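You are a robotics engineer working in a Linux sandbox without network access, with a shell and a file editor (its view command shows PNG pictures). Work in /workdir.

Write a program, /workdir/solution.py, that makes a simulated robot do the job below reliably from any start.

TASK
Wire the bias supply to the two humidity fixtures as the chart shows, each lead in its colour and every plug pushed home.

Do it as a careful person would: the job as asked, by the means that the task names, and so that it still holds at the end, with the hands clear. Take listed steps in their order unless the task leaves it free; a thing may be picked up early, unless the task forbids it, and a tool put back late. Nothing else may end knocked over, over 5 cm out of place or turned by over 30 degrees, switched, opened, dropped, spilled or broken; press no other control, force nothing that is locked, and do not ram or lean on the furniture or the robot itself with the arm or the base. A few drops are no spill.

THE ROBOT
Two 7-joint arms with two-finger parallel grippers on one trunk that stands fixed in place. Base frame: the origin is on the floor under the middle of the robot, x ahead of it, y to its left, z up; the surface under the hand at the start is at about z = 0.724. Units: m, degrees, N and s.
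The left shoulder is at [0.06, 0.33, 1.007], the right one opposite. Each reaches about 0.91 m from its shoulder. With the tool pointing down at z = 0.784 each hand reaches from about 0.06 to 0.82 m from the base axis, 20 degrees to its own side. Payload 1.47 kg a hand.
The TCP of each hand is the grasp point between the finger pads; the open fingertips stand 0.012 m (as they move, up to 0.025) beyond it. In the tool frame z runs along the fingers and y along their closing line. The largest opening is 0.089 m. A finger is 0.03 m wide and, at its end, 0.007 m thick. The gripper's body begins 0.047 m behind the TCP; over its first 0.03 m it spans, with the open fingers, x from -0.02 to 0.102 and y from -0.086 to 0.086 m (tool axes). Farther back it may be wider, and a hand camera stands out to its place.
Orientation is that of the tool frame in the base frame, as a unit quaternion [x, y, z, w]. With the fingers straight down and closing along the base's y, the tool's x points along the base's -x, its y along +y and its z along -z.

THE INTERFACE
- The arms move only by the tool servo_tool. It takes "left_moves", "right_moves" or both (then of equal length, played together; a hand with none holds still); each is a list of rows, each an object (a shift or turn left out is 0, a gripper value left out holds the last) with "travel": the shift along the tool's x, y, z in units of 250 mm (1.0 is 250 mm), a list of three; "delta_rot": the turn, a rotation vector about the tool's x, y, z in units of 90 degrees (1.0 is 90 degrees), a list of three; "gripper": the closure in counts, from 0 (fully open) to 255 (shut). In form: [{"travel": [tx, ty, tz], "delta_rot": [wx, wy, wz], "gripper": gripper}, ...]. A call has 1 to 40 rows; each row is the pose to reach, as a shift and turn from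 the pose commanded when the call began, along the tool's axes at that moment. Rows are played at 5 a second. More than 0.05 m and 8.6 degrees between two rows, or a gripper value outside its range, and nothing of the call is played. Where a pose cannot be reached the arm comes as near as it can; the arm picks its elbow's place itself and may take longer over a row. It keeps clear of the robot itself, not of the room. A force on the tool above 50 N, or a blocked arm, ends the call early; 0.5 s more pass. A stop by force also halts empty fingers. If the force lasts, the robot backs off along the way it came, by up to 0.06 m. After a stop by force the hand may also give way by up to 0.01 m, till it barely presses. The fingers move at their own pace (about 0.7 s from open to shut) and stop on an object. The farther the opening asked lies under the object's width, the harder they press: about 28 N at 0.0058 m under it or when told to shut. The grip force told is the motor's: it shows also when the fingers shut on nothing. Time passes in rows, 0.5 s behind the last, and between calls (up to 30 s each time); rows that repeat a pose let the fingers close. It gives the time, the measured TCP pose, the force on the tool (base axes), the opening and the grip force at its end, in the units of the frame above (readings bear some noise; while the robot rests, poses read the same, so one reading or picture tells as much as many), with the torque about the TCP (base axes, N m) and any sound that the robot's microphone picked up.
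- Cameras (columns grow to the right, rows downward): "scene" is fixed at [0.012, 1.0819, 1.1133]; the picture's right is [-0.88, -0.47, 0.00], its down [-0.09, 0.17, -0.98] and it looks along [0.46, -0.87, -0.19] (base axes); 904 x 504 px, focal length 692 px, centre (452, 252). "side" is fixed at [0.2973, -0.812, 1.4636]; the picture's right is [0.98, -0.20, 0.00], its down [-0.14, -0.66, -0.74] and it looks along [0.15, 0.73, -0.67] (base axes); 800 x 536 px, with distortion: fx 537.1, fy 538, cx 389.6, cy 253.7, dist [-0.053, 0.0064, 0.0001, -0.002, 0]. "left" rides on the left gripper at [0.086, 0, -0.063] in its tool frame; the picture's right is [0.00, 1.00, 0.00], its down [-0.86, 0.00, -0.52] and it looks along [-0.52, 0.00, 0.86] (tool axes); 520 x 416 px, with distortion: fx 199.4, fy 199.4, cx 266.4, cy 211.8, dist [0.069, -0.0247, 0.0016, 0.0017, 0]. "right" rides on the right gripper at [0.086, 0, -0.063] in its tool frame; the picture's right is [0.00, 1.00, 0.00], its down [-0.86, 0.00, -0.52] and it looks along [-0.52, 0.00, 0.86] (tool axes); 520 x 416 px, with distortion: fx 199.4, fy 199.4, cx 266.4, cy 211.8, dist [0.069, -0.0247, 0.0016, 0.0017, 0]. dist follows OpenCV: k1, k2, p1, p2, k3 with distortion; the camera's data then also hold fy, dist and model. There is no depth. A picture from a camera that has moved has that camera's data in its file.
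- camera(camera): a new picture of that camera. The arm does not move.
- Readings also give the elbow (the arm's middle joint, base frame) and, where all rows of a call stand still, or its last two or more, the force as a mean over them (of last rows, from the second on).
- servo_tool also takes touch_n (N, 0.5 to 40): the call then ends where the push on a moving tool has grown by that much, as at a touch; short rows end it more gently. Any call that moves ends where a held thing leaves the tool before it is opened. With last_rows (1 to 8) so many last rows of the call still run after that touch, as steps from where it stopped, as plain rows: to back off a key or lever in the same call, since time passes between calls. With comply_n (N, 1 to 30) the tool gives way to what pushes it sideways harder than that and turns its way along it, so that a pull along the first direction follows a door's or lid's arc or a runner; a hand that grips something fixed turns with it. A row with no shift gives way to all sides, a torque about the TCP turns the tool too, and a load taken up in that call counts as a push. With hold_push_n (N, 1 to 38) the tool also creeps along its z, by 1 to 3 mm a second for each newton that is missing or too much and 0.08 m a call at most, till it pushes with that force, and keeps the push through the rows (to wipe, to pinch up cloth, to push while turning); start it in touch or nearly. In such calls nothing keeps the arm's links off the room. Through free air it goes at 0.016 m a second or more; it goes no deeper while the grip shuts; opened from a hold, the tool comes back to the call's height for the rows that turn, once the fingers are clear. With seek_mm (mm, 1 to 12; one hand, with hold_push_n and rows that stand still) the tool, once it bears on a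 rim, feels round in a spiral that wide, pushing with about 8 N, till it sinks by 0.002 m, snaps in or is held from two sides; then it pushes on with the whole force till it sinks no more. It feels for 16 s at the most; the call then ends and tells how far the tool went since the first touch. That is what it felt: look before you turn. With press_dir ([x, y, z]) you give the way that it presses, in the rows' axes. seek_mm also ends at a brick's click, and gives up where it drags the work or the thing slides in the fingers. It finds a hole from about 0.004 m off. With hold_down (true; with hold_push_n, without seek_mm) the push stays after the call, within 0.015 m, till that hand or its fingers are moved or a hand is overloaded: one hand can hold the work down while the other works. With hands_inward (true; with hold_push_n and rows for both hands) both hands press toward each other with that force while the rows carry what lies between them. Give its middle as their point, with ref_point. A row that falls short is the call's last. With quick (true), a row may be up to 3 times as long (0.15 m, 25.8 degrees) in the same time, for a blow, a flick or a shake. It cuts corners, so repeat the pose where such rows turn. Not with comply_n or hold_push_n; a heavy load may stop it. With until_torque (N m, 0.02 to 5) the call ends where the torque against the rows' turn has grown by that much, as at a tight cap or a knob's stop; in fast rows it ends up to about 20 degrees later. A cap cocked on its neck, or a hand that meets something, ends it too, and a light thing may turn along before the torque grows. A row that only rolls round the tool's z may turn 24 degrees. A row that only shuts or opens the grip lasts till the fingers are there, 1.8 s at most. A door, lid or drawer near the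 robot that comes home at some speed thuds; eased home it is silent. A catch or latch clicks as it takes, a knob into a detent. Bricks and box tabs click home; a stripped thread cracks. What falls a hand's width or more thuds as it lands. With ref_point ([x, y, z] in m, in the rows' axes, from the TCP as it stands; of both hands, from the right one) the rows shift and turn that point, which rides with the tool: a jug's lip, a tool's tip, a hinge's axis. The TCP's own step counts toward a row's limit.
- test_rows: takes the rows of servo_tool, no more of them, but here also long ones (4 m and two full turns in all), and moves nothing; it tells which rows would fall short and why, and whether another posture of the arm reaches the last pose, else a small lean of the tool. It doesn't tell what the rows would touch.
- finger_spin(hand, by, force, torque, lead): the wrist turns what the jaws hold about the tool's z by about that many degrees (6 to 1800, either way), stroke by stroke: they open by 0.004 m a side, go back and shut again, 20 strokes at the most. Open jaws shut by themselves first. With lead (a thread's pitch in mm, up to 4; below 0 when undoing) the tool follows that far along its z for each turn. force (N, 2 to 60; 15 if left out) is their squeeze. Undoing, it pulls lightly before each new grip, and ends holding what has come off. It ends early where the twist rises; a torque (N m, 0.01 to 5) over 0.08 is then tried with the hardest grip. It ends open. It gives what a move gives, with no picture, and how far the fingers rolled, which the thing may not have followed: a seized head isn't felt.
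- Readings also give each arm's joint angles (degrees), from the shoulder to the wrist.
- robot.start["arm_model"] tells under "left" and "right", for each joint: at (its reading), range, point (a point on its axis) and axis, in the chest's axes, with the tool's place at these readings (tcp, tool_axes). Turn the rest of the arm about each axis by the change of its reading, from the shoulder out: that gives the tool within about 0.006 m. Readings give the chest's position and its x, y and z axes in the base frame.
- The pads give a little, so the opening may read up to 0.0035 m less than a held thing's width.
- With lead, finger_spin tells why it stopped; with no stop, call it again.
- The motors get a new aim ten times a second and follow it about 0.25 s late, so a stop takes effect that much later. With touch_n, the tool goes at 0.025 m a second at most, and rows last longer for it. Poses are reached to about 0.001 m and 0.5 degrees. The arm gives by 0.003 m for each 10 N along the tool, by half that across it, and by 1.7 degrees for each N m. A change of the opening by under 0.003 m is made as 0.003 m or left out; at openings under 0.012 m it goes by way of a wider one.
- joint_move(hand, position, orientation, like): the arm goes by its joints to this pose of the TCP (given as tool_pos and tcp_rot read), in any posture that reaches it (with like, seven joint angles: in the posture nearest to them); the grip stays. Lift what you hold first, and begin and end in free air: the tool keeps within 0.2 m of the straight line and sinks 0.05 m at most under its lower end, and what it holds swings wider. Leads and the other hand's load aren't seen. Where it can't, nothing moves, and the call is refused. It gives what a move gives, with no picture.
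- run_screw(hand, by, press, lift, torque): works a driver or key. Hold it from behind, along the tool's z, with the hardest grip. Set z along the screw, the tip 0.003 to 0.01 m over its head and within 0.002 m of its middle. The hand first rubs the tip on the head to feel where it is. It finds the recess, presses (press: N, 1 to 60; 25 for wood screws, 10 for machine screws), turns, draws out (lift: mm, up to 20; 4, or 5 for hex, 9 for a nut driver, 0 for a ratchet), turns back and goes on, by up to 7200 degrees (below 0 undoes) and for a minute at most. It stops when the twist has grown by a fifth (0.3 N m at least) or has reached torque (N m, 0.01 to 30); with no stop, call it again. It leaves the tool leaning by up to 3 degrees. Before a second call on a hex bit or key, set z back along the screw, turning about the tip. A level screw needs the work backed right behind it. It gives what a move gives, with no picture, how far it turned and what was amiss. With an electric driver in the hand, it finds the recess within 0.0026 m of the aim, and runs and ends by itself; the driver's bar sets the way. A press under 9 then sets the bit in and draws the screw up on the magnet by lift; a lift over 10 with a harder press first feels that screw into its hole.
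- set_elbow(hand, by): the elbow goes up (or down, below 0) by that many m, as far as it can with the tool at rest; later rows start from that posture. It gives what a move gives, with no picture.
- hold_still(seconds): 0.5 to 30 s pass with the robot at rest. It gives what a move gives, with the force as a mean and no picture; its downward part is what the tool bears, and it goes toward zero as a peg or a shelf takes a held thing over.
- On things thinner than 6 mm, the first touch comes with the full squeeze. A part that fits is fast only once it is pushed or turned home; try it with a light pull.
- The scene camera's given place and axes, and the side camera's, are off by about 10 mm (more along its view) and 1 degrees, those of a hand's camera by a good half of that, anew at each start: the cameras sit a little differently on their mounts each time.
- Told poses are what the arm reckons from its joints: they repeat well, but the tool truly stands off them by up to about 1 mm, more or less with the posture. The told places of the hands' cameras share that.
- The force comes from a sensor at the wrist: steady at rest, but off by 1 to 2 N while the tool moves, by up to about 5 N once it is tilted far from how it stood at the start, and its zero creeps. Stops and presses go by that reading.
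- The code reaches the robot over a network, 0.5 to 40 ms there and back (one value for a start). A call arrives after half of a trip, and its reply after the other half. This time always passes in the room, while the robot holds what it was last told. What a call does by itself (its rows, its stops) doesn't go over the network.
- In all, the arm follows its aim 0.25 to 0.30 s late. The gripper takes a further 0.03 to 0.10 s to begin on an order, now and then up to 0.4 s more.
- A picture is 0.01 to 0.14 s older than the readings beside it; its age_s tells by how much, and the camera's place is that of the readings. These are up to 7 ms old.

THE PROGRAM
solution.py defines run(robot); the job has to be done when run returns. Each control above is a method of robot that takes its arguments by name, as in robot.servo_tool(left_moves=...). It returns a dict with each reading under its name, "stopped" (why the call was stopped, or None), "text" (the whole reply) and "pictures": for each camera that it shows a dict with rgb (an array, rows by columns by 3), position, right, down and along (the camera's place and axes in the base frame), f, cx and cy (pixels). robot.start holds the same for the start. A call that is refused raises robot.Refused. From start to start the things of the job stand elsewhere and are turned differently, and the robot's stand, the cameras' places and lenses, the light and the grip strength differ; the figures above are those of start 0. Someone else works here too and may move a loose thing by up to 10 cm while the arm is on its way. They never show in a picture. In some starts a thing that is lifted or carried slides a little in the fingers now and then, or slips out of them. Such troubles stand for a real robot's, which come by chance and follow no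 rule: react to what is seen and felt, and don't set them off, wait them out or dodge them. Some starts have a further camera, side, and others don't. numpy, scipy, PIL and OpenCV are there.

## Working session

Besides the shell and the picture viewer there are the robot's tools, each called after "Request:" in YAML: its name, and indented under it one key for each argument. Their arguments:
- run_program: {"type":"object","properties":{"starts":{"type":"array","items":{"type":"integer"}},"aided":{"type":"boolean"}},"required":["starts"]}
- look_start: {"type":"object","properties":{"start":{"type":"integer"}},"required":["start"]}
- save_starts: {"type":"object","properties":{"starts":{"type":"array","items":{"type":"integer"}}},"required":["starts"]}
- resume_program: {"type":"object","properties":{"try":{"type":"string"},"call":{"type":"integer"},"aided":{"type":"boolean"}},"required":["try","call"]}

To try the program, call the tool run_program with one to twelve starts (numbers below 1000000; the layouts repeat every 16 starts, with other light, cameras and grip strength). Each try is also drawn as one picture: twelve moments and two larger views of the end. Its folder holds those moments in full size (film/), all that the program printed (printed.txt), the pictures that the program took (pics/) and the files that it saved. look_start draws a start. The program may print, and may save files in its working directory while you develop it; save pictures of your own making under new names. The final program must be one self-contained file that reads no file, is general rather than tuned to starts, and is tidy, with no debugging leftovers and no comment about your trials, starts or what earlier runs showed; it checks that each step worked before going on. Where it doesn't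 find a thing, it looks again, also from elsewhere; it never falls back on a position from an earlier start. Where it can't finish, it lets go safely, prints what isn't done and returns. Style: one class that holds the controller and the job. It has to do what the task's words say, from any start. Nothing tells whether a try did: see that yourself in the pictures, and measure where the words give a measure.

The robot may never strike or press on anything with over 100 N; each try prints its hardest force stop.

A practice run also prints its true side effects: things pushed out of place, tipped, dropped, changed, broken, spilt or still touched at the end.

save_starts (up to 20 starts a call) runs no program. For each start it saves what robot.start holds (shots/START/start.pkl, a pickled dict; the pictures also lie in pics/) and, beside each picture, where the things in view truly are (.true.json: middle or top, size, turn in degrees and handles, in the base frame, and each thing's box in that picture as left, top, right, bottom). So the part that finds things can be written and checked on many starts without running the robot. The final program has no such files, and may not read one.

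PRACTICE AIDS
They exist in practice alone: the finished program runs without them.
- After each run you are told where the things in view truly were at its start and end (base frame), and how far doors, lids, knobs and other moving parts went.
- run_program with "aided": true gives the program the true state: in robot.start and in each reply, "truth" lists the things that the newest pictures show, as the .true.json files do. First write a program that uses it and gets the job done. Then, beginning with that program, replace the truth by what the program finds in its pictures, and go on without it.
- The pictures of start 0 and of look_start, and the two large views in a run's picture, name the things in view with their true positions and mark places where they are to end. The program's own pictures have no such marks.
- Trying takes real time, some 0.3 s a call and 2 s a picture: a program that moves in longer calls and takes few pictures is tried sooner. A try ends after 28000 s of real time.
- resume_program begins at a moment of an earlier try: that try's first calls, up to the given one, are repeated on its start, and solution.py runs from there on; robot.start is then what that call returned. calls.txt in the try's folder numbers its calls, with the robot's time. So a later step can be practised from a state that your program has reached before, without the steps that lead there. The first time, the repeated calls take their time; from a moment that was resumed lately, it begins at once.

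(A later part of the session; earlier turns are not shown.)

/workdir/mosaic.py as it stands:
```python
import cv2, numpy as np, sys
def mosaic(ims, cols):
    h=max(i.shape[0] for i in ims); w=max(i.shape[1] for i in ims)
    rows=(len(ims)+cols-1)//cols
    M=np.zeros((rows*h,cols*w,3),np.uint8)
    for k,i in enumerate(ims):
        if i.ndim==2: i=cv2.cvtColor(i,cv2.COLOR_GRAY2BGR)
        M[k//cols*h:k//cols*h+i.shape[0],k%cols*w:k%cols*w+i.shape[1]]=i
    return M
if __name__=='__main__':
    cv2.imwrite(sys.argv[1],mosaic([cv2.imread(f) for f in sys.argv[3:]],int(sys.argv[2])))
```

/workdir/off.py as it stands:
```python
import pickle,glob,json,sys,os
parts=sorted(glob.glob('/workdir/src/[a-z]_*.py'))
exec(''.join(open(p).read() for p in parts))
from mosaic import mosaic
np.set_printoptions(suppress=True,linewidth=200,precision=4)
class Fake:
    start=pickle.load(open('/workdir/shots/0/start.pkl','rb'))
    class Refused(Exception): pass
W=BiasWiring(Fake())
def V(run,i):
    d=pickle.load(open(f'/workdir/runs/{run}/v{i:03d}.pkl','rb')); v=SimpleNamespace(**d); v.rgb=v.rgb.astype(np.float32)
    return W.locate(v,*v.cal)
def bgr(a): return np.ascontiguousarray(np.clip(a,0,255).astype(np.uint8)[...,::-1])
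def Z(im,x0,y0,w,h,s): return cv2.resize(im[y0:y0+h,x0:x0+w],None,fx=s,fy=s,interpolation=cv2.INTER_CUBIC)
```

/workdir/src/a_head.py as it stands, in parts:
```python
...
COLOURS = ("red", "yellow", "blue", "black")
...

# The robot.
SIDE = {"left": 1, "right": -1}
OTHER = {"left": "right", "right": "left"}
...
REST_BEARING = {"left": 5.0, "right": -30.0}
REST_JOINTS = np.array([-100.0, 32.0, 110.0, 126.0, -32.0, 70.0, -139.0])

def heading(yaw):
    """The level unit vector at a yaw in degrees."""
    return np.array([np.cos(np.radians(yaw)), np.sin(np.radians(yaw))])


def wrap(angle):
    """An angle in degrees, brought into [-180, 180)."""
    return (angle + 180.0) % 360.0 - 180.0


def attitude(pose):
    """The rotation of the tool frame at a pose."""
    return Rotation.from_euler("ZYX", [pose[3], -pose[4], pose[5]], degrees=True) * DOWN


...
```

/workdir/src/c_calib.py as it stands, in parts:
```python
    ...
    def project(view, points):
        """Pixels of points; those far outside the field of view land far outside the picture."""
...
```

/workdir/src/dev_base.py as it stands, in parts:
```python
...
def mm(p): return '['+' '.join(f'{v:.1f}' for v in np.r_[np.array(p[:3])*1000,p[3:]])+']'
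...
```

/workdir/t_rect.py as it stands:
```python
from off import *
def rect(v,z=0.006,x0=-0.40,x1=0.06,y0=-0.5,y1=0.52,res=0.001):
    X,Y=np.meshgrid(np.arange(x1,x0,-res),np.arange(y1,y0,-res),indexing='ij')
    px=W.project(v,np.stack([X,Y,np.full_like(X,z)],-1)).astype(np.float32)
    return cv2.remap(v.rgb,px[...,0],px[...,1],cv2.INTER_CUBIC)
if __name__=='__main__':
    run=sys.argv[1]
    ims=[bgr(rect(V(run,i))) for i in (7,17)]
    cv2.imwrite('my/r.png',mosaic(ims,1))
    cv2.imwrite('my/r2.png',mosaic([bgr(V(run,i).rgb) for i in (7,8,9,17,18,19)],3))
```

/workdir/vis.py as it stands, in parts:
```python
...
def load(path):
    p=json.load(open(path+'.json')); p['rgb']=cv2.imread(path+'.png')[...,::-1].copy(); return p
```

View /workdir/my/r.png

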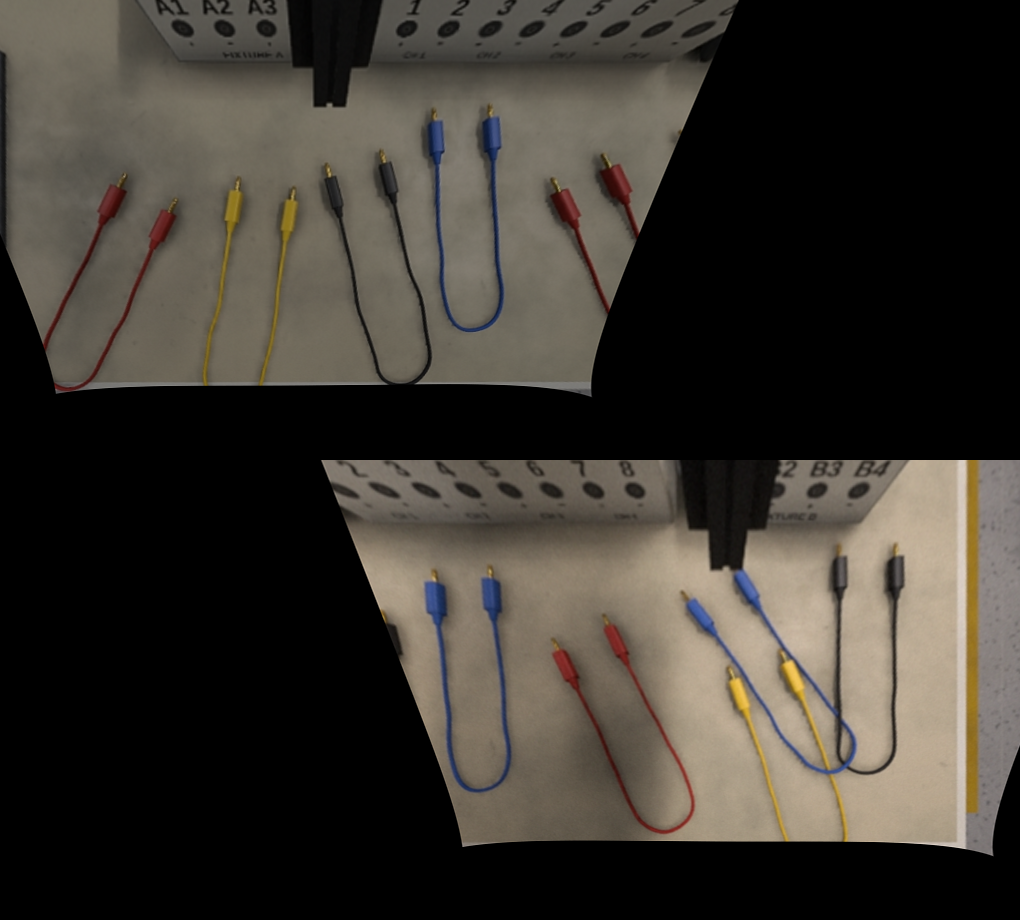

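View /workdir/my/r2.png

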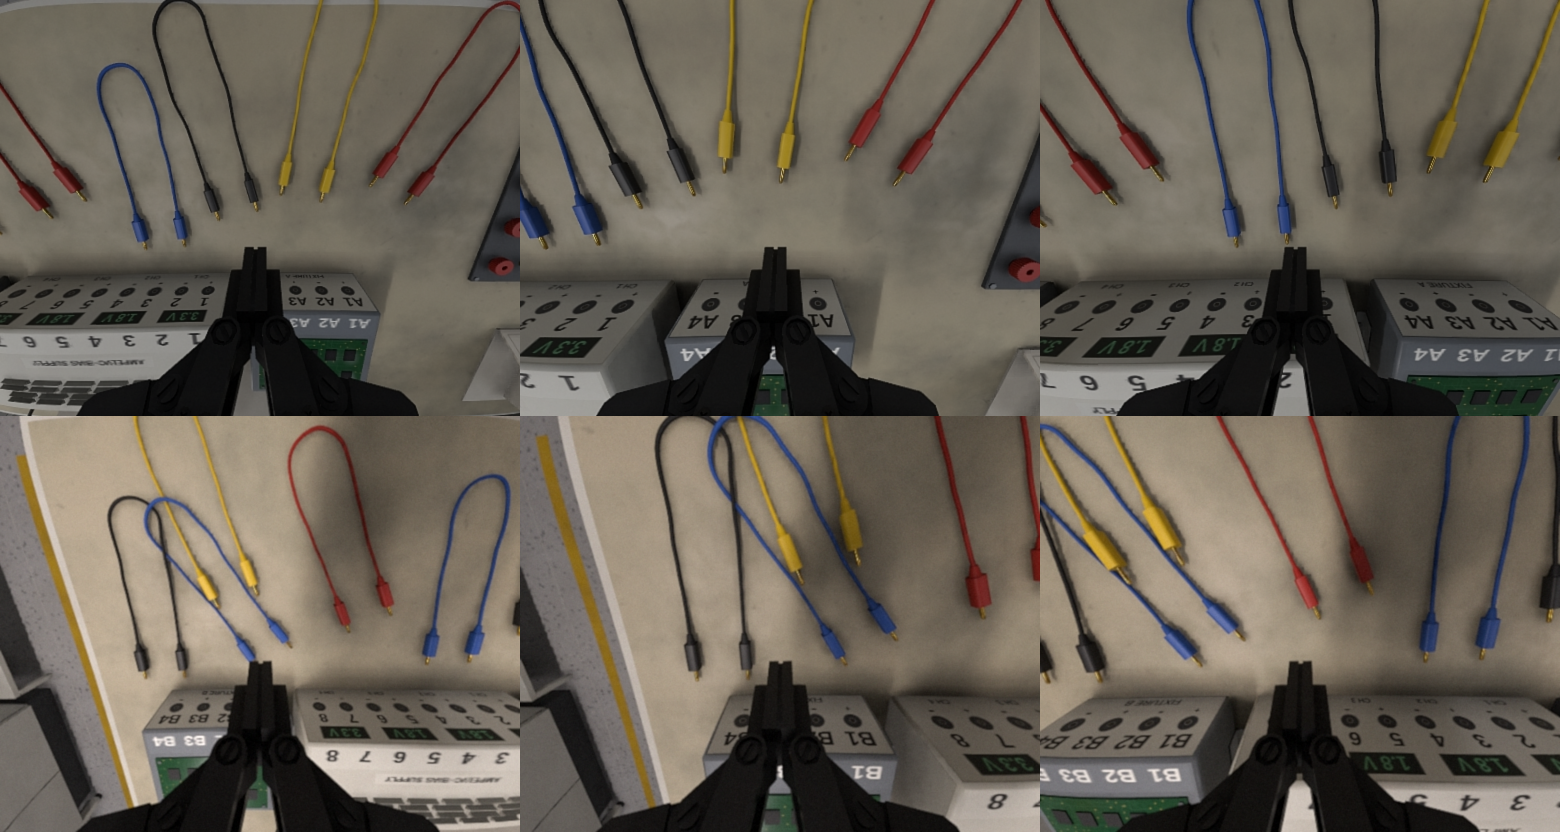

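```bash
cd /workdir && cat >> off.py <<'EOF'
def truth(n,v=None):
    P={}
    for f in glob.glob(f'/workdir/shots/{n}/pics/*.true.json'):
        for t in json.load(open(f))['things']:
            if 'banana' in t['name']: P[tuple(t['centre'])]=(t['name'].split()[0],np.array(t['centre']),t.get('yaw',0)+90)
    out=[]
    for c,p,y in P.values():
        if v is not None:
            m,o,yaw=v.cal; p=Rotation.from_euler('z',-yaw,degrees=True).apply(p-o); y=(y-yaw+90)%180-90
        out.append((c,p,y))
    return out
EOF
cat > t_col.py <<'EOF'
from off import *
from t_rect import rect
S={}
ims=[]
for n in (3,4,6,7,9,11,13,15):
    for i in (7,8,9,17,18,19):
        v=V(f'006_start{n}',i)
        X,Y=np.meshgrid(np.arange(-0.28,-0.06,0.004),v.tool[1]+np.arange(-0.15,0.15,0.004))
        def samp(P):
            px=W.project(v,P); 
            return np.stack([ndimage.map_coordinates(v.rgb[...,c],[px[...,1].ravel(),px[...,0].ravel()],order=1) for c in range(3)],-1),px
        t,_=samp(np.stack([X,Y,0*X],-1)); tab=np.median(t,0)
        if i in(7,17): print(n,i,tab.round(),np.percentile(t.sum(1)/tab.sum(),[10,90]).round(2)); ims.append(cv2.resize(bgr(v.rgb),None,fx=.75,fy=.75,interpolation=cv2.INTER_AREA))
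        for c,p,y in truth(n,v):
            h=np.r_[heading(y),0]
            s,px=samp(p+np.outer(np.arange(-0.01,0.007,0.002),h))
            if px[:,0].min()<10 or px[:,0].max()>510 or px[:,1].min()<10 or px[:,1].max()>240: continue
            S.setdefault(c,[]).append(np.median(s,0)/tab)
            s,px=samp(p+np.outer(np.arange(0.017,0.026,0.001),h))
            S.setdefault('pin',[]).append(np.mean(s,0)/tab)
for c,a in S.items():
    a=np.array(a); print(c,len(a)); print(np.percentile(a,[2,50,98],axis=0).round(2).tolist()); print(np.percentile(a/a.sum(1,keepdims=True),[2,50,98],axis=0).round(2).tolist())
cv2.imwrite('my/r.png',mosaic(ims,4))
EOF
python t_col.py
```

```text
3 7 [155. 140. 111.] [0.79 1.08]
3 17 [160. 147. 119.] [0.57 1.15]
4 7 [110. 104.  91.] [0.79 1.11]
4 17 [164. 149. 128.] [0.55 1.15]
6 7 [151. 142. 123.] [0.75 1.09]
6 17 [159. 147. 138.] [0.68 1.09]
7 7 [167. 148. 124.] [0.72 1.11]
7 17 [161. 155. 135.] [0.66 1.11]
9 7 [163. 156. 131.] [0.75 1.1 ]
9 17 [184. 172. 132.] [0.65 1.13]
11 7 [136. 128. 109.] [0.79 1.08]
11 17 [161. 154. 133.] [0.58 1.12]
13 7 [129. 122. 105.] [0.81 1.09]
13 17 [150. 144. 127.] [0.61 1.11]
15 7 [156. 145. 126.] [0.68 1.1 ]
15 17 [156. 149. 132.] [0.62 1.14]
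black 54
[[0.24, 0.26, 0.29], [0.36, 0.37, 0.44], [0.5, 0.52, 0.59]]
[[0.3, 0.32, 0.36], [0.31, 0.32, 0.37], [0.32, 0.33, 0.38]]
pin 240
[[0.63, 0.54, 0.27], [1.0, 0.91, 0.64], [1.42, 1.37, 1.1]]
[[0.35, 0.34, 0.18], [0.39, 0.36, 0.25], [0.44, 0.38, 0.31]]
yellow 90
[[0.98, 0.86, 0.23], [1.32, 1.16, 0.38], [1.85, 1.69, 0.79]]
[[0.42, 0.38, 0.11], [0.46, 0.4, 0.14], [0.48, 0.41, 0.2]]
blue 70
[[0.23, 0.38, 0.77], [0.39, 0.57, 1.09], [0.55, 0.74, 1.37]]
[[0.16, 0.27, 0.51], [0.19, 0.27, 0.53], [0.21, 0.28, 0.57]]
red 26
[[0.75, 0.26, 0.26], [0.91, 0.34, 0.37], [1.07, 0.39, 0.41]]
[[0.53, 0.2, 0.2], [0.56, 0.21, 0.23], [0.6, 0.23, 0.24]]
```

View /workdir/my/r.png

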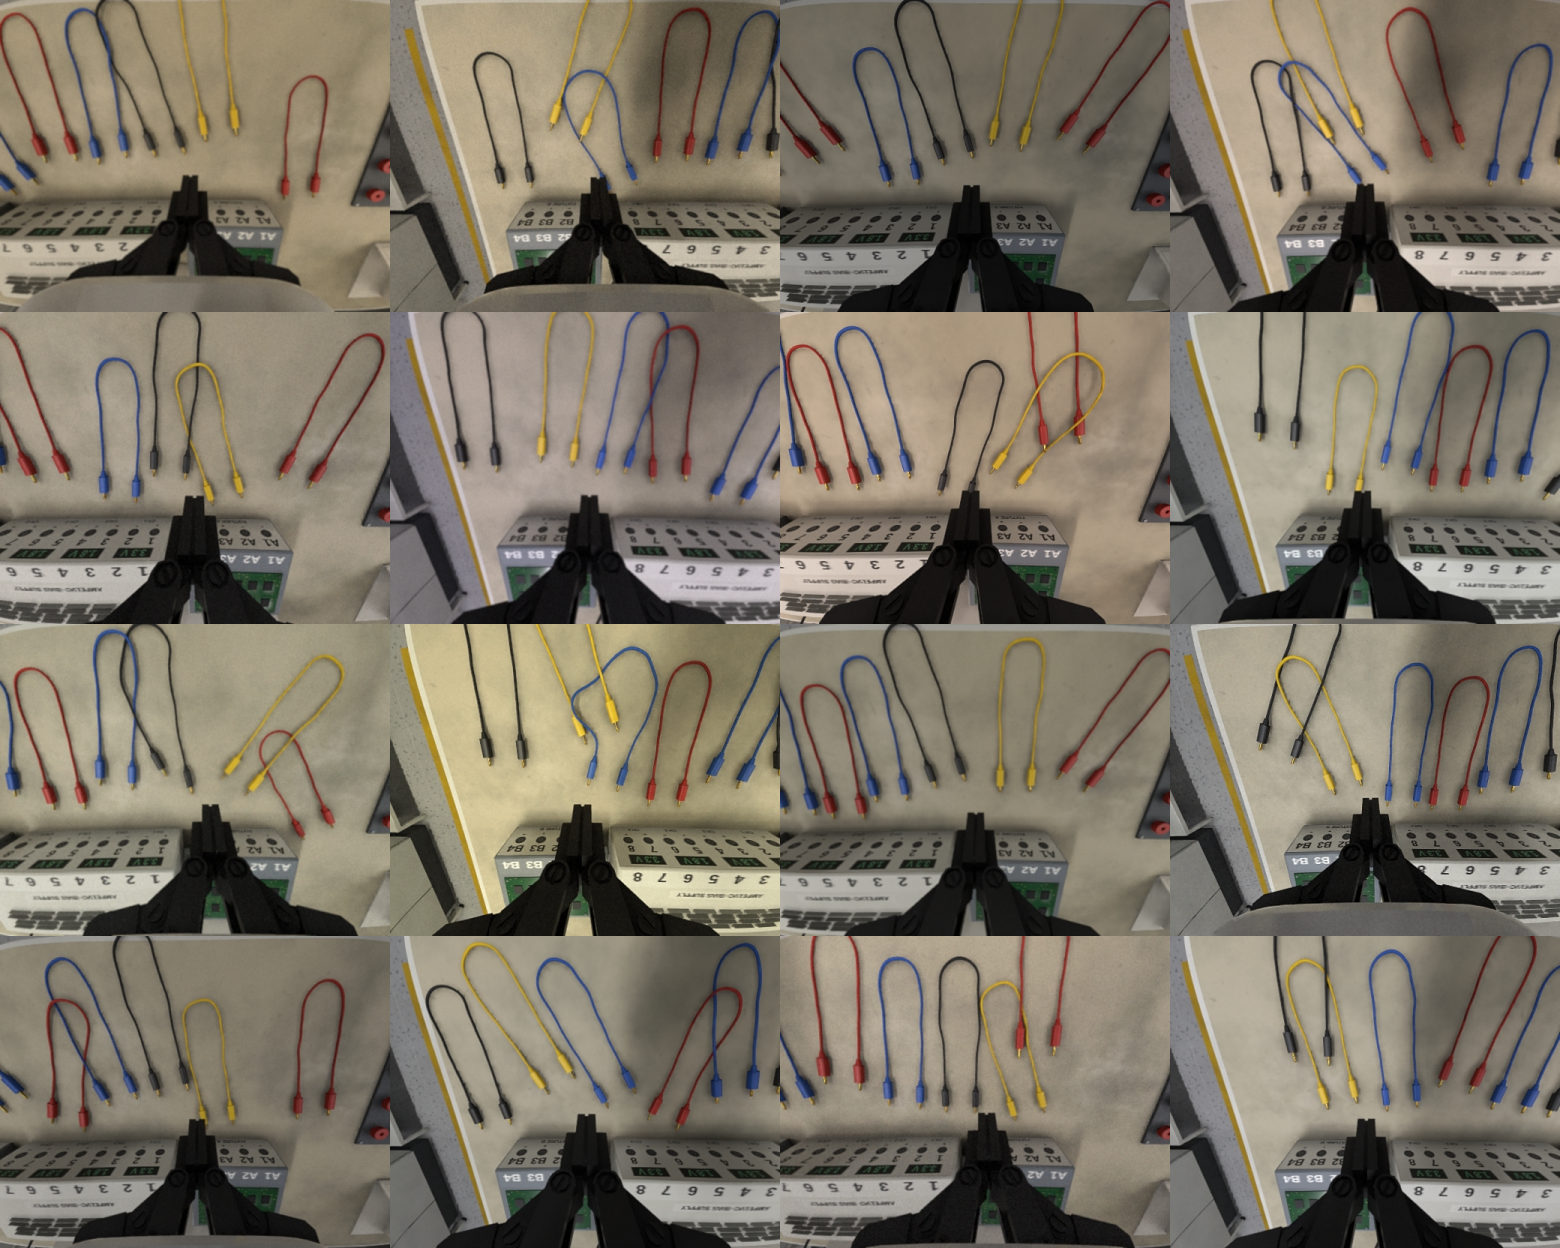

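```bash
cd /workdir && cat > src/d_plugs.py <<'EOF'

    # ------------------------------------------------------------------ finding the plugs

    def top_view(self, view, height=PLUG_Z):
        """Redraws a picture as seen from above, with how much of each spot each colour covers."""
        corner = view.place[:2] - [0.20, 0.26]
        x, y = np.mgrid[:400, :520] * 0.001 + corner[:, None, None]
        points = np.dstack([x, y, np.full_like(x, height)])
        pixels = self.project(view, points).astype(np.float32)
        rgb = cv2.remap(view.rgb, pixels, None, cv2.INTER_LINEAR) + 1
        seen = ((pixels > 1) & (pixels < np.array(view.rgb.shape[1::-1]) - 2)).all(2)

        tool = attitude(view.tool).as_matrix()
        eye, sight = (view.place - view.tool[:3]) @ tool, (points - view.place) @ tool
        passing = eye + sight * (0.012 - eye[0]) / np.minimum(sight[..., :1], -1e-6)
        girth = view.gap / 2 + 0.012 + 1.2 * np.maximum(0.0, -passing[..., 2])
        seen &= (passing[..., 2] > 0.029) | (np.abs(passing[..., 1]) > girth)

        bench = seen & (x > -0.30) & (x < -0.03) & (np.abs(y) < 0.42)
        rgb /= np.median(rgb[bench if bench.sum() > 5000 else seen], axis=0)
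        light = rgb.mean(2)
        tint = rgb / (3 * light[..., None]) - 1 / 3
        lengths = np.linalg.norm(TINTS, axis=1)
        shares = tint @ TINTS.T / lengths
        shares = np.where(shares == shares.max(2, keepdims=True), shares / lengths, 0)
        ground = cv2.medianBlur(np.clip(100 * np.where(seen, light, 1), 1, 255).astype(np.uint8), 51)
        dark = 1 - 100 * light / ground
        cover = {name: ramp(shares[..., k], 0.25, 0.7) for k, name in enumerate(COLOURS[:3])}
        cover["black"] = ramp(dark, 0.2, 0.45) * ramp(shares.max(2), 0.55, 0.3)
        cover["brass"] = ramp(shares[..., 1], 0.05, 0.35)
        return SimpleNamespace(corner=corner, eye=view.place - [0, 0, height], seen=seen, rgb=rgb,
                               cover={k: np.float32(v * seen) for k, v in cover.items()})
EOF
python - <<'EOF'
s=open('/workdir/src/a_head.py').read()
s=s.replace('''# The robot.
''','''# The leads: how red, yellow and blue differ from the bench top's colour, and a plug's measures
# along its axis from its middle.
TINTS = np.array([(0.56, 0.21, 0.23), (0.46, 0.40, 0.14), (0.19, 0.27, 0.54)]) - 1 / 3
PLUG_Z = 0.006
PIN_TIP = 0.028
PIN_LENGTH = 0.016

# The robot.
''')
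s=s.replace('''def attitude(pose):''','''def ramp(value, none, full):
    return np.clip((value - none) / (full - none), 0.0, 1.0)


def attitude(pose):''')
s=s.replace("[-100.0, 32.0, 110.0, 126.0, -32.0, 70.0, -139.0]","[-90.0, 49.0, 109.0, 125.0, -46.0, 80.0, -128.0]")
open('/workdir/src/a_head.py','w').write(s)
EOF
cat >> off.py <<'EOF'
PAL=dict(red=(0,0,255),yellow=(0,220,255),blue=(255,80,0),black=(0,0,0))
def paint(t):
    o=np.full(t.seen.shape+(3,),255.0)*np.where(t.seen,1,0.8)[...,None]
    for c in COLOURS:
        a=t.cover[c][...,None]; o=o*(1-a)+a*np.array(PAL[c])
    return o.astype(np.uint8)
EOF
cat > t_top.py <<'EOF'
from off import *
import time
ims=[]
for n,i in ((4,9),(9,18),(3,18),(7,8),(13,19),(6,9)):
    v=V(f'006_start{n}',i); t0=time.time(); t=W.top_view(v); print(time.time()-t0)
    ims+=[cv2.resize(a[::-1,::-1][50:320,70:450],None,fx=1.05,fy=1.05) for a in (bgr(t.rgb*150),paint(t))]
cv2.imwrite('my/r.png',mosaic(ims,4))
EOF
python t_top.py
```

```text
0.07169294357299805
0.049150943756103516
0.045975446701049805
0.046361684799194336
0.04478597640991211
0.044486045837402344
```

View /workdir/my/r.png

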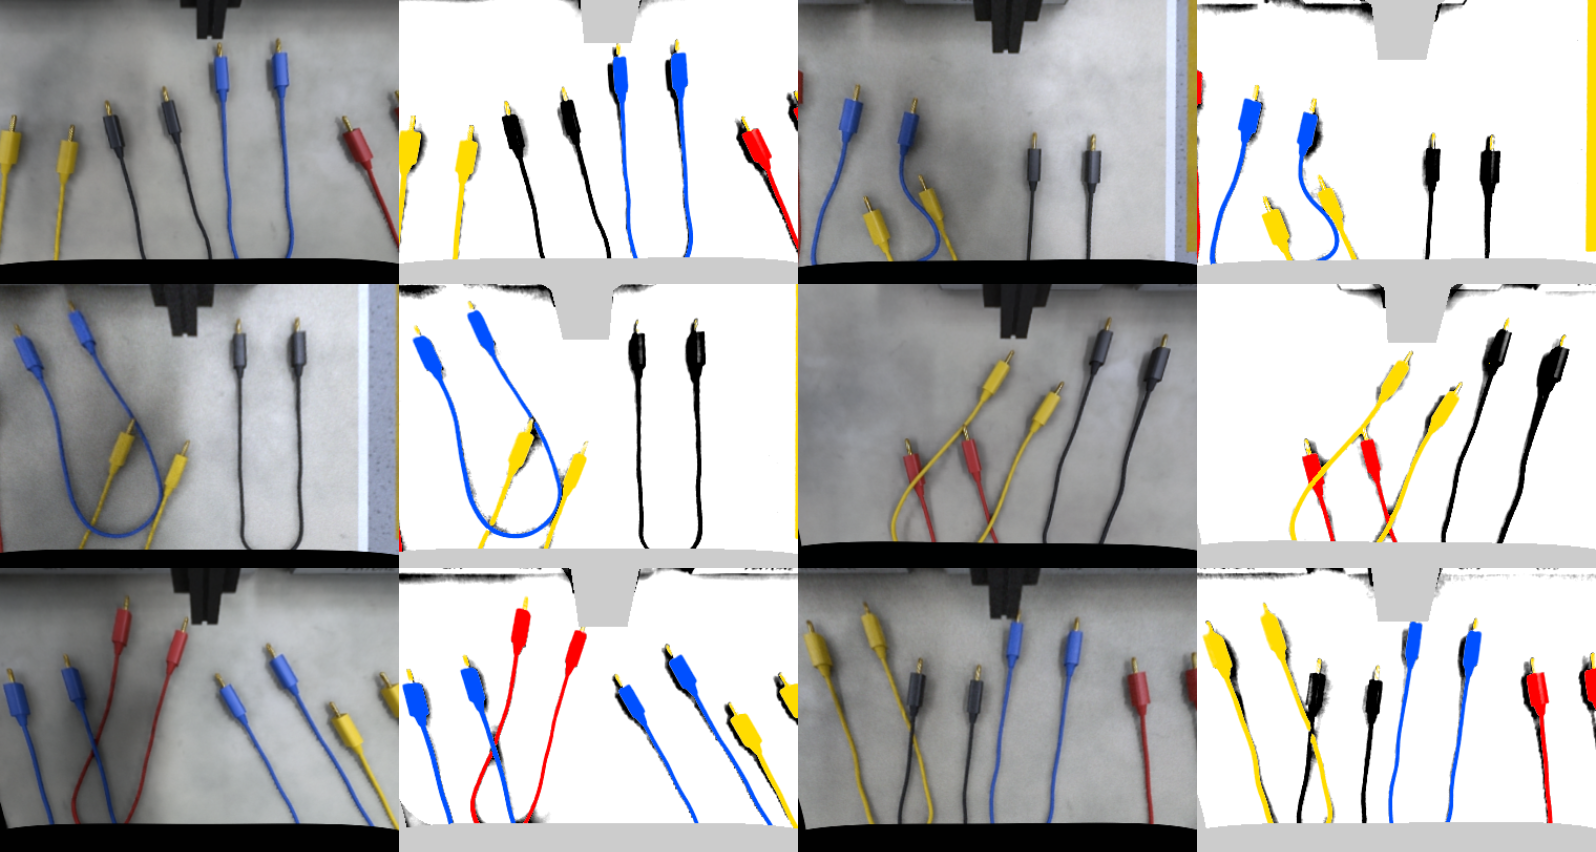

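```bash
cd /workdir && cat > t_top.py <<'EOF'
from off import *
ims=[]
for n,i in ((4,9),(9,18),(7,8),(6,9)):
    v=V(f'006_start{n}',i); t=W.top_view(v)
    s=cv2.GaussianBlur(t.rgb,(0,0),0.8); l=t.rgb.mean(2); br=(s[...,2]-s[...,0])/s.sum(2)
    g=cv2.medianBlur(np.clip(100*np.where(t.seen,l,1),1,255).astype(np.uint8),51)
    cm=lambda a:cv2.applyColorMap((np.clip(a,0,1)*255).astype(np.uint8),cv2.COLORMAP_TURBO)
    ims+=[cv2.resize(a[::-1,::-1][90:270,150:400],None,fx=2,fy=2) for a in (bgr(t.rgb*150),cm((1-100*l/g)/0.8),cm((br+0.05)/0.15))]
cv2.imwrite('my/r.png',mosaic(ims,3))
EOF
python t_top.py
```

```text
(no output)
```

View /workdir/my/r.png

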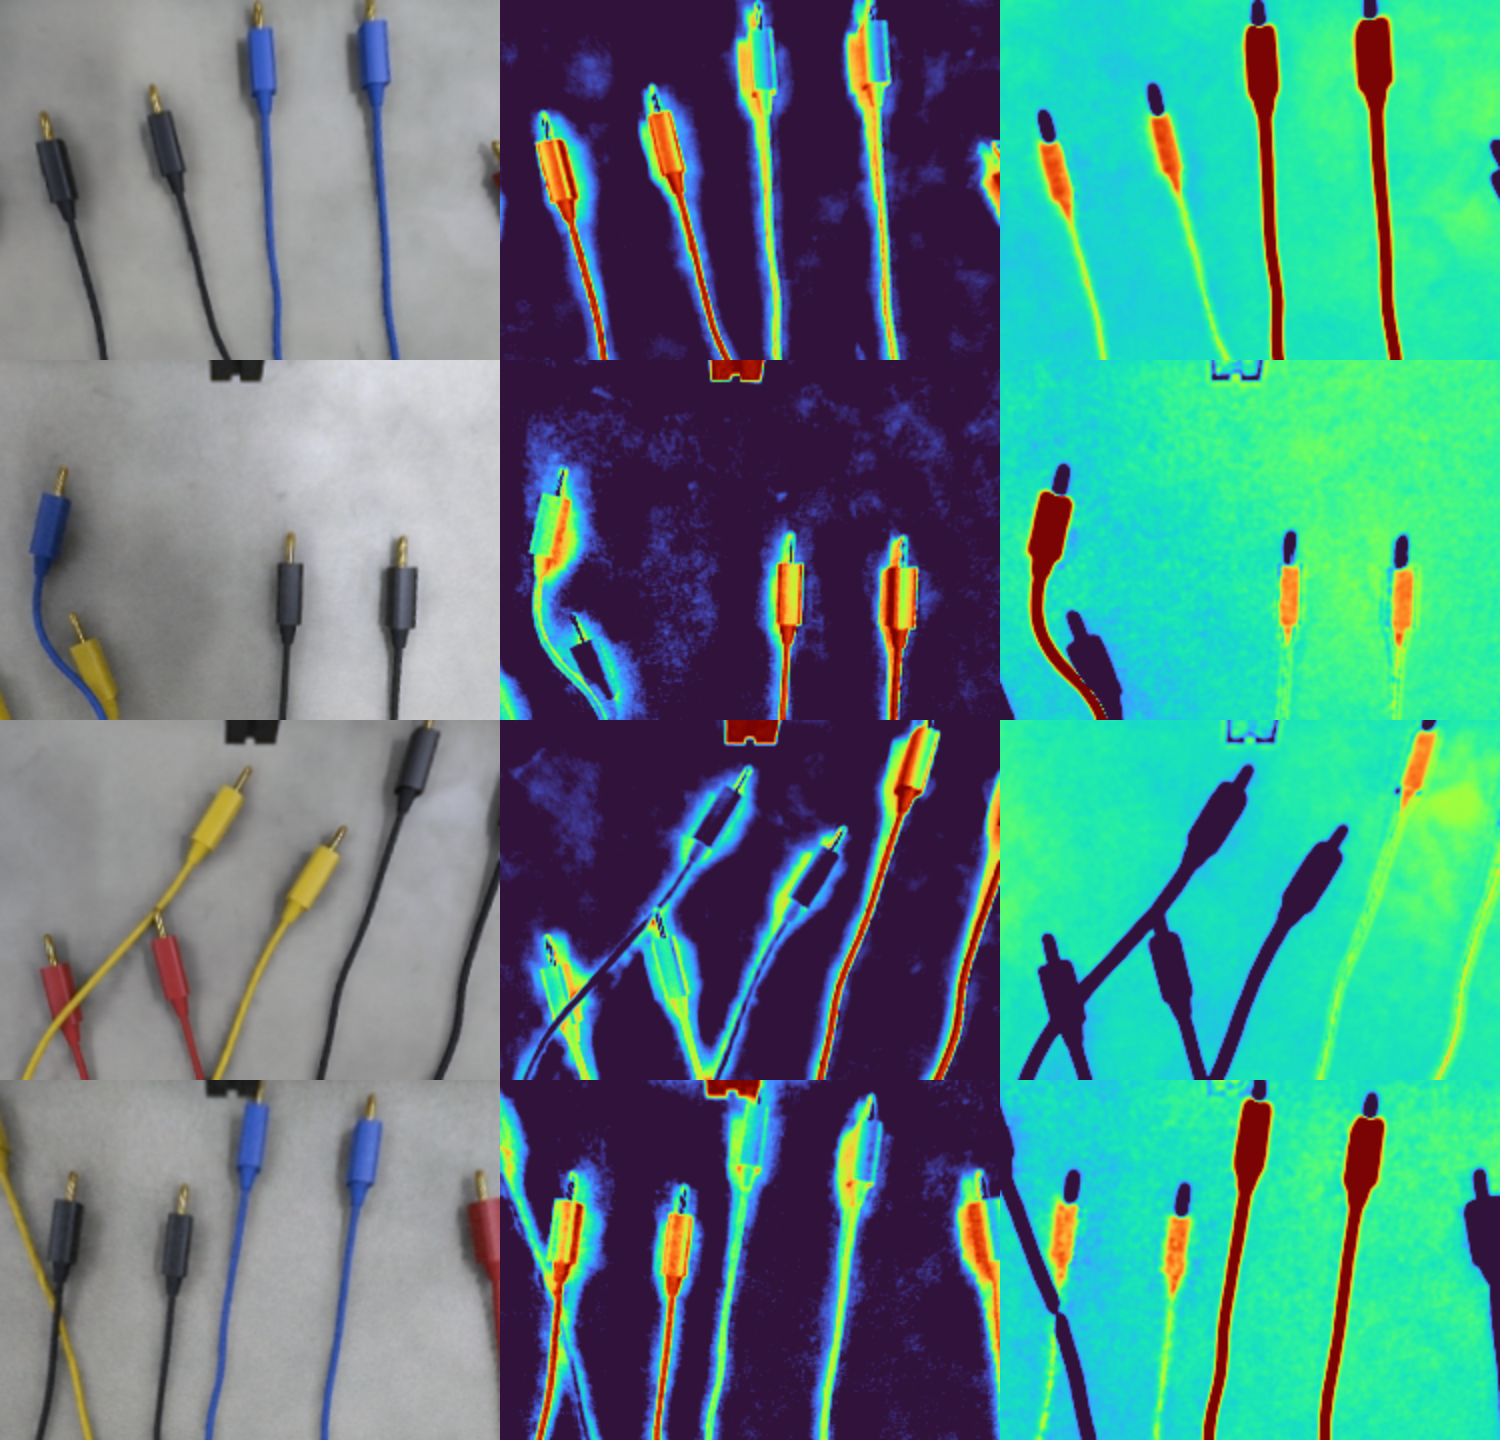

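```bash
cd /workdir && cat > src/d_plugs.py <<'EOF'

    # ------------------------------------------------------------------ finding the plugs

    def top_view(self, view, height=PLUG_Z):
        """Redraws a picture as seen from above, with how much of each mm each colour covers."""
        corner = view.place[:2] - [0.20, 0.26]
        x, y = np.mgrid[:400, :520] * 0.001 + corner[:, None, None]
        points = np.dstack([x, y, np.full_like(x, height)])
        pixels = self.project(view, points).astype(np.float32)
        rgb = cv2.remap(view.rgb, pixels, None, cv2.INTER_LINEAR) + 1
        seen = ((pixels > 1) & (pixels < np.array(view.rgb.shape[1::-1]) - 2)).all(2)

        tool = attitude(view.tool).as_matrix()
        eye, sight = (view.place - view.tool[:3]) @ tool, (points - view.place) @ tool
        passing = eye + sight * (0.012 - eye[0]) / np.minimum(sight[..., :1], -1e-6)
        fingers = view.gap / 2 + 0.010 + 1.2 * np.maximum(0.0, -passing[..., 2])
        seen &= (passing[..., 2] > 0.028) | (np.abs(passing[..., 1]) > fingers)

        def around(image, usual):
            steps = np.clip(100 * np.where(seen, image, usual), 1, 255).astype(np.uint8)
            return cv2.medianBlur(steps, 51) / 100

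        bench = seen & (x > -0.30) & (x < -0.03) & (np.abs(y) < 0.42)
        rgb /= np.median(rgb[bench if bench.sum() > 5000 else seen], axis=0)
        light = rgb.mean(2)
        tint = rgb / (3 * light[..., None]) - 1 / 3
        lengths = np.linalg.norm(TINTS, axis=1)
        shares = tint @ TINTS.T / lengths
        shares = np.where(shares == shares.max(2, keepdims=True), shares / lengths, 0)
        cover = {name: ramp(shares[..., k], 0.25, 0.7) for k, name in enumerate(COLOURS[:3])}
        cover["brass"] = ramp(shares[..., 1], 0.1, 0.35)

        # Black plastic differs from shadow in being a little darker or a little bluer.
        dark = 1 - light / around(light, 1)
        cool = 1 + 6 * cv2.GaussianBlur(tint[..., 2] - tint[..., 0], (0, 0), 0.8)
        cool = np.clip(cool - around(cool, 1), -0.05, 0.35)
        plain = ramp(ndimage.maximum_filter(shares.max(2), 3), 0.55, 0.3)
        cover["black"] = ramp(dark + cool, 0.55, 0.72) * plain
        return SimpleNamespace(corner=corner, eye=view.place - [0, 0, height], seen=seen, rgb=rgb,
                               cover={k: np.float32(v * seen) for k, v in cover.items()})

    @staticmethod
    def sample(top, image, points):
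        """Values of one of a top view's images at bench points."""
        cells = ((points - top.corner) * 1000)[..., ::-1].astype(np.float32)
        cells = cells.reshape(-1, points.shape[-2], 2)
        return cv2.remap(np.float32(image), cells, None, cv2.INTER_LINEAR).reshape(points.shape[:-1])

    def plug_score(self, top, colour, middles, yaw):
        """How much the top view looks like a plug with this heading at each of the middles."""
        axes = np.array([heading(yaw), heading(yaw + 90)])
        slant = np.abs(axes @ (middles.mean(0) - top.eye[:2])) / top.eye[2]
        stretch = 0.001 + slant * [0.00012, 0.00045]
        score = 0.0
        for weight, metal, along, across in PLUG_PATTERN:
            spots = np.reshape(np.meshgrid(along, across), (2, -1)).T * stretch @ axes
            image = top.cover["brass" if metal else colour]
            score += weight * self.sample(top, image, middles[:, None] + spots).mean(1)
        return score

    def fit_plug(self, top, colour, near):
        """The plug that fits best close to a point."""
        best = SimpleNamespace(colour=colour, xy=near, yaw=0.0, score=-1.0)
        for pace, turns in ((0.002, np.arange(-180, 180, 12)), (0.0005, np.arange(-10, 11, 2))):
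            middles = best.xy + pace * np.mgrid[-5:6, -5:6].reshape(2, -1).T
            for yaw in best.yaw + turns:
                score = self.plug_score(top, colour, middles, yaw)
                if score.max() > best.score:
                    best.xy, best.yaw, best.score = middles[score.argmax()], wrap(yaw), score.max()
        return best

    def find_plugs(self, top):
        """The loose plugs in a top view."""
        plugs = []
        for colour in COLOURS:
            bulk = cv2.GaussianBlur(top.cover[colour], (0, 0), 5.0)
            peaks = np.argwhere((bulk == ndimage.maximum_filter(bulk, 11)) & (bulk > 0.42)
                                & (cv2.blur(top.cover[colour], (41, 41)) < 0.62))
            fits = [self.fit_plug(top, colour, spot) for spot in top.corner + 0.001 * peaks
                    if on_bench(spot) and np.linalg.norm(spot - top.eye[:2]) < 1.1 * top.eye[2]]
            for plug in sorted(fits, key=lambda fit: -fit.score):
                if plug.score > PLUG_SCORE and all(
                        other.colour != colour or np.linalg.norm(other.xy - plug.xy) > 0.022
                        for other in plugs):
                    plugs.append(plug)
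        return plugs
EOF
python - <<'EOF'
s=open('/workdir/src/a_head.py').read()
s=s.replace('''PIN_LENGTH = 0.016
''','''PIN_LENGTH = 0.016
# How a plug looks from above: weight, whether brass, and places along and across it in mm.
PLUG_PATTERN = [(1.0, False, range(-15, 12, 2), (-4.5, -2.5, 0, 2.5, 4.5)),  # body
                (0.2, False, range(-26, -16, 2), (-2, 0, 2)),  # boot
                (0.15, False, range(-40, -28, 2), (0,)),  # cord
                (0.25, True, range(15, 27, 2), (0,)),  # pin
                (-0.5, False, range(-15, 12, 2), (-8, 8)),  # beside the body
                (-0.35, False, (14, 16, 19), (-5, -4, 4, 5)),  # beside the pin
                (-0.15, False, range(-32, -21, 2), (-6, 6)),  # beside the boot
                (-0.1, False, range(31, 40, 2), (0,))]  # beyond the pin
PLUG_SCORE = 0.6
''')
s=s.replace('''def attitude(pose):''','''def on_bench(xy):
    """Whether a point is on the free part of the bench top."""
    return -0.34 < xy[0] < (-0.012 if abs(xy[1]) < 0.35 else 0.08) and -0.45 < xy[1] < 0.52


def attitude(pose):''')
open('/workdir/src/a_head.py','w').write(s)
EOF
cat >> off.py <<'EOF'
def draw(t,plugs,im=None,s=1):
    im=bgr(t.rgb*150) if im is None else im
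    im=cv2.resize(im[::-1,::-1],None,fx=s,fy=s); H,Wd=t.seen.shape
    def P(xy): c=(xy-t.corner)*1000; return (int(round((Wd-0.5-c[1])*s)),int(round((H-0.5-c[0])*s)))
    for p in plugs:
        cv2.line(im,P(p.xy-0.028*heading(p.yaw)),P(p.xy+0.028*heading(p.yaw)),(0,255,0),1); cv2.circle(im,P(p.xy+0.028*heading(p.yaw)),3,(0,255,0),1)
        cv2.putText(im,f'{p.colour[-1]}{p.score:.2f}',P(p.xy-[0,0.008]),0,0.4,(255,255,255),1)
    return im,P
EOF
cat > t_det.py <<'EOF'
from off import *
import time
E=[];bad=[];SC=[]
for n in (3,4,6,7,9,11,13,15):
    for i in (7,8,9,17,18,19):
        v=V(f'006_start{n}',i); t0=time.time(); t=W.top_view(v); pl=W.find_plugs(t); dt=time.time()-t0
        SC+=[p.score for p in pl]
        for c,p,y in truth(n,v):
            if np.linalg.norm(p[:2]-t.eye[:2])>1.0*t.eye[2] or W.sample(t,t.seen,p[:2]+np.outer([-.03,.03],heading(y))).min()<1: continue
            m=[q for q in pl if q.colour==c and np.linalg.norm(q.xy-p[:2])<0.015]
            if not m: print('miss',n,i,c,p); continue
            q=m[0]; d=(q.xy-p[:2])*1000; E.append((d@heading(y),d@heading(y+90),wrap(q.yaw-y),q.score))
            if abs(E[-1][2])>5 or np.abs(d).max()>3.5: print(n,i,c,np.round(E[-1],1),p)
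        im,P=draw(t,pl,s=2); im=cv2.copyMakeBorder(im,80,80,80,80,0)
        for p in pl:
            if p.score<1.15: x,y=P(p.xy); bad.append(im[y:y+160,x:x+160])
print(dt,np.percentile(E,[0,5,50,95,100],axis=0).round(2)); print(np.sort(SC).round(2)[:60],len(SC))
cv2.imwrite('my/r.png',mosaic(bad,9))
EOF
python t_det.py
```

```text
6 7 yellow [ -12.     1.  -179.7    1.3] [-0.0728  0.2746  0.0058]
6 7 yellow [ -14.9   -0.1 -175.7    1.3] [-0.0559  0.222   0.0058]
6 8 yellow [ -11.8   -0.4 -177.7    1.4] [-0.0559  0.222   0.0058]
6 9 yellow [-13.    0.9 178.3   1.4] [-0.0559  0.222   0.0058]
6 19 yellow [-3.   4.6 -0.1  1.6] [-0.1333 -0.2292  0.0064]
6 19 yellow [-2.6  6.4 -0.1  1.6] [-0.143  -0.2848  0.0064]
9 7 black [-4.4  0.  -1.4  1.3] [-0.1046  0.1729  0.0089]
9 7 black [-5.1  1.8 -0.4  1.3] [-0.1365  0.121   0.0089]
9 8 black [-4.5  2.1 -0.4  1.4] [-0.1365  0.121   0.0089]
0.20897769927978516 [[ -14.93   -2.01 -179.68    1.12]
 [  -2.66   -0.7    -1.38    1.38]
 [  -0.07    0.46    0.46    1.56]
 [   1.64    1.72    2.13    1.59]
 [   3.49    6.36  178.32    1.6 ]]
[0.6  0.61 0.61 0.67 0.68 0.7  0.78 0.79 0.8  0.81 0.83 0.84 0.88 0.89 0.92 0.92 0.98 1.11 1.12 1.12 1.13 1.14 1.14 1.16 1.22 1.22 1.23 1.25 1.26 1.28 1.3  1.31 1.32 1.33 1.34 1.35 1.35 1.35 1.35
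 1.35 1.36 1.36 1.36 1.37 1.37 1.38 1.38 1.39 1.4  1.4  1.41 1.41 1.41 1.41 1.42 1.42 1.42 1.43 1.43 1.44] 404
```

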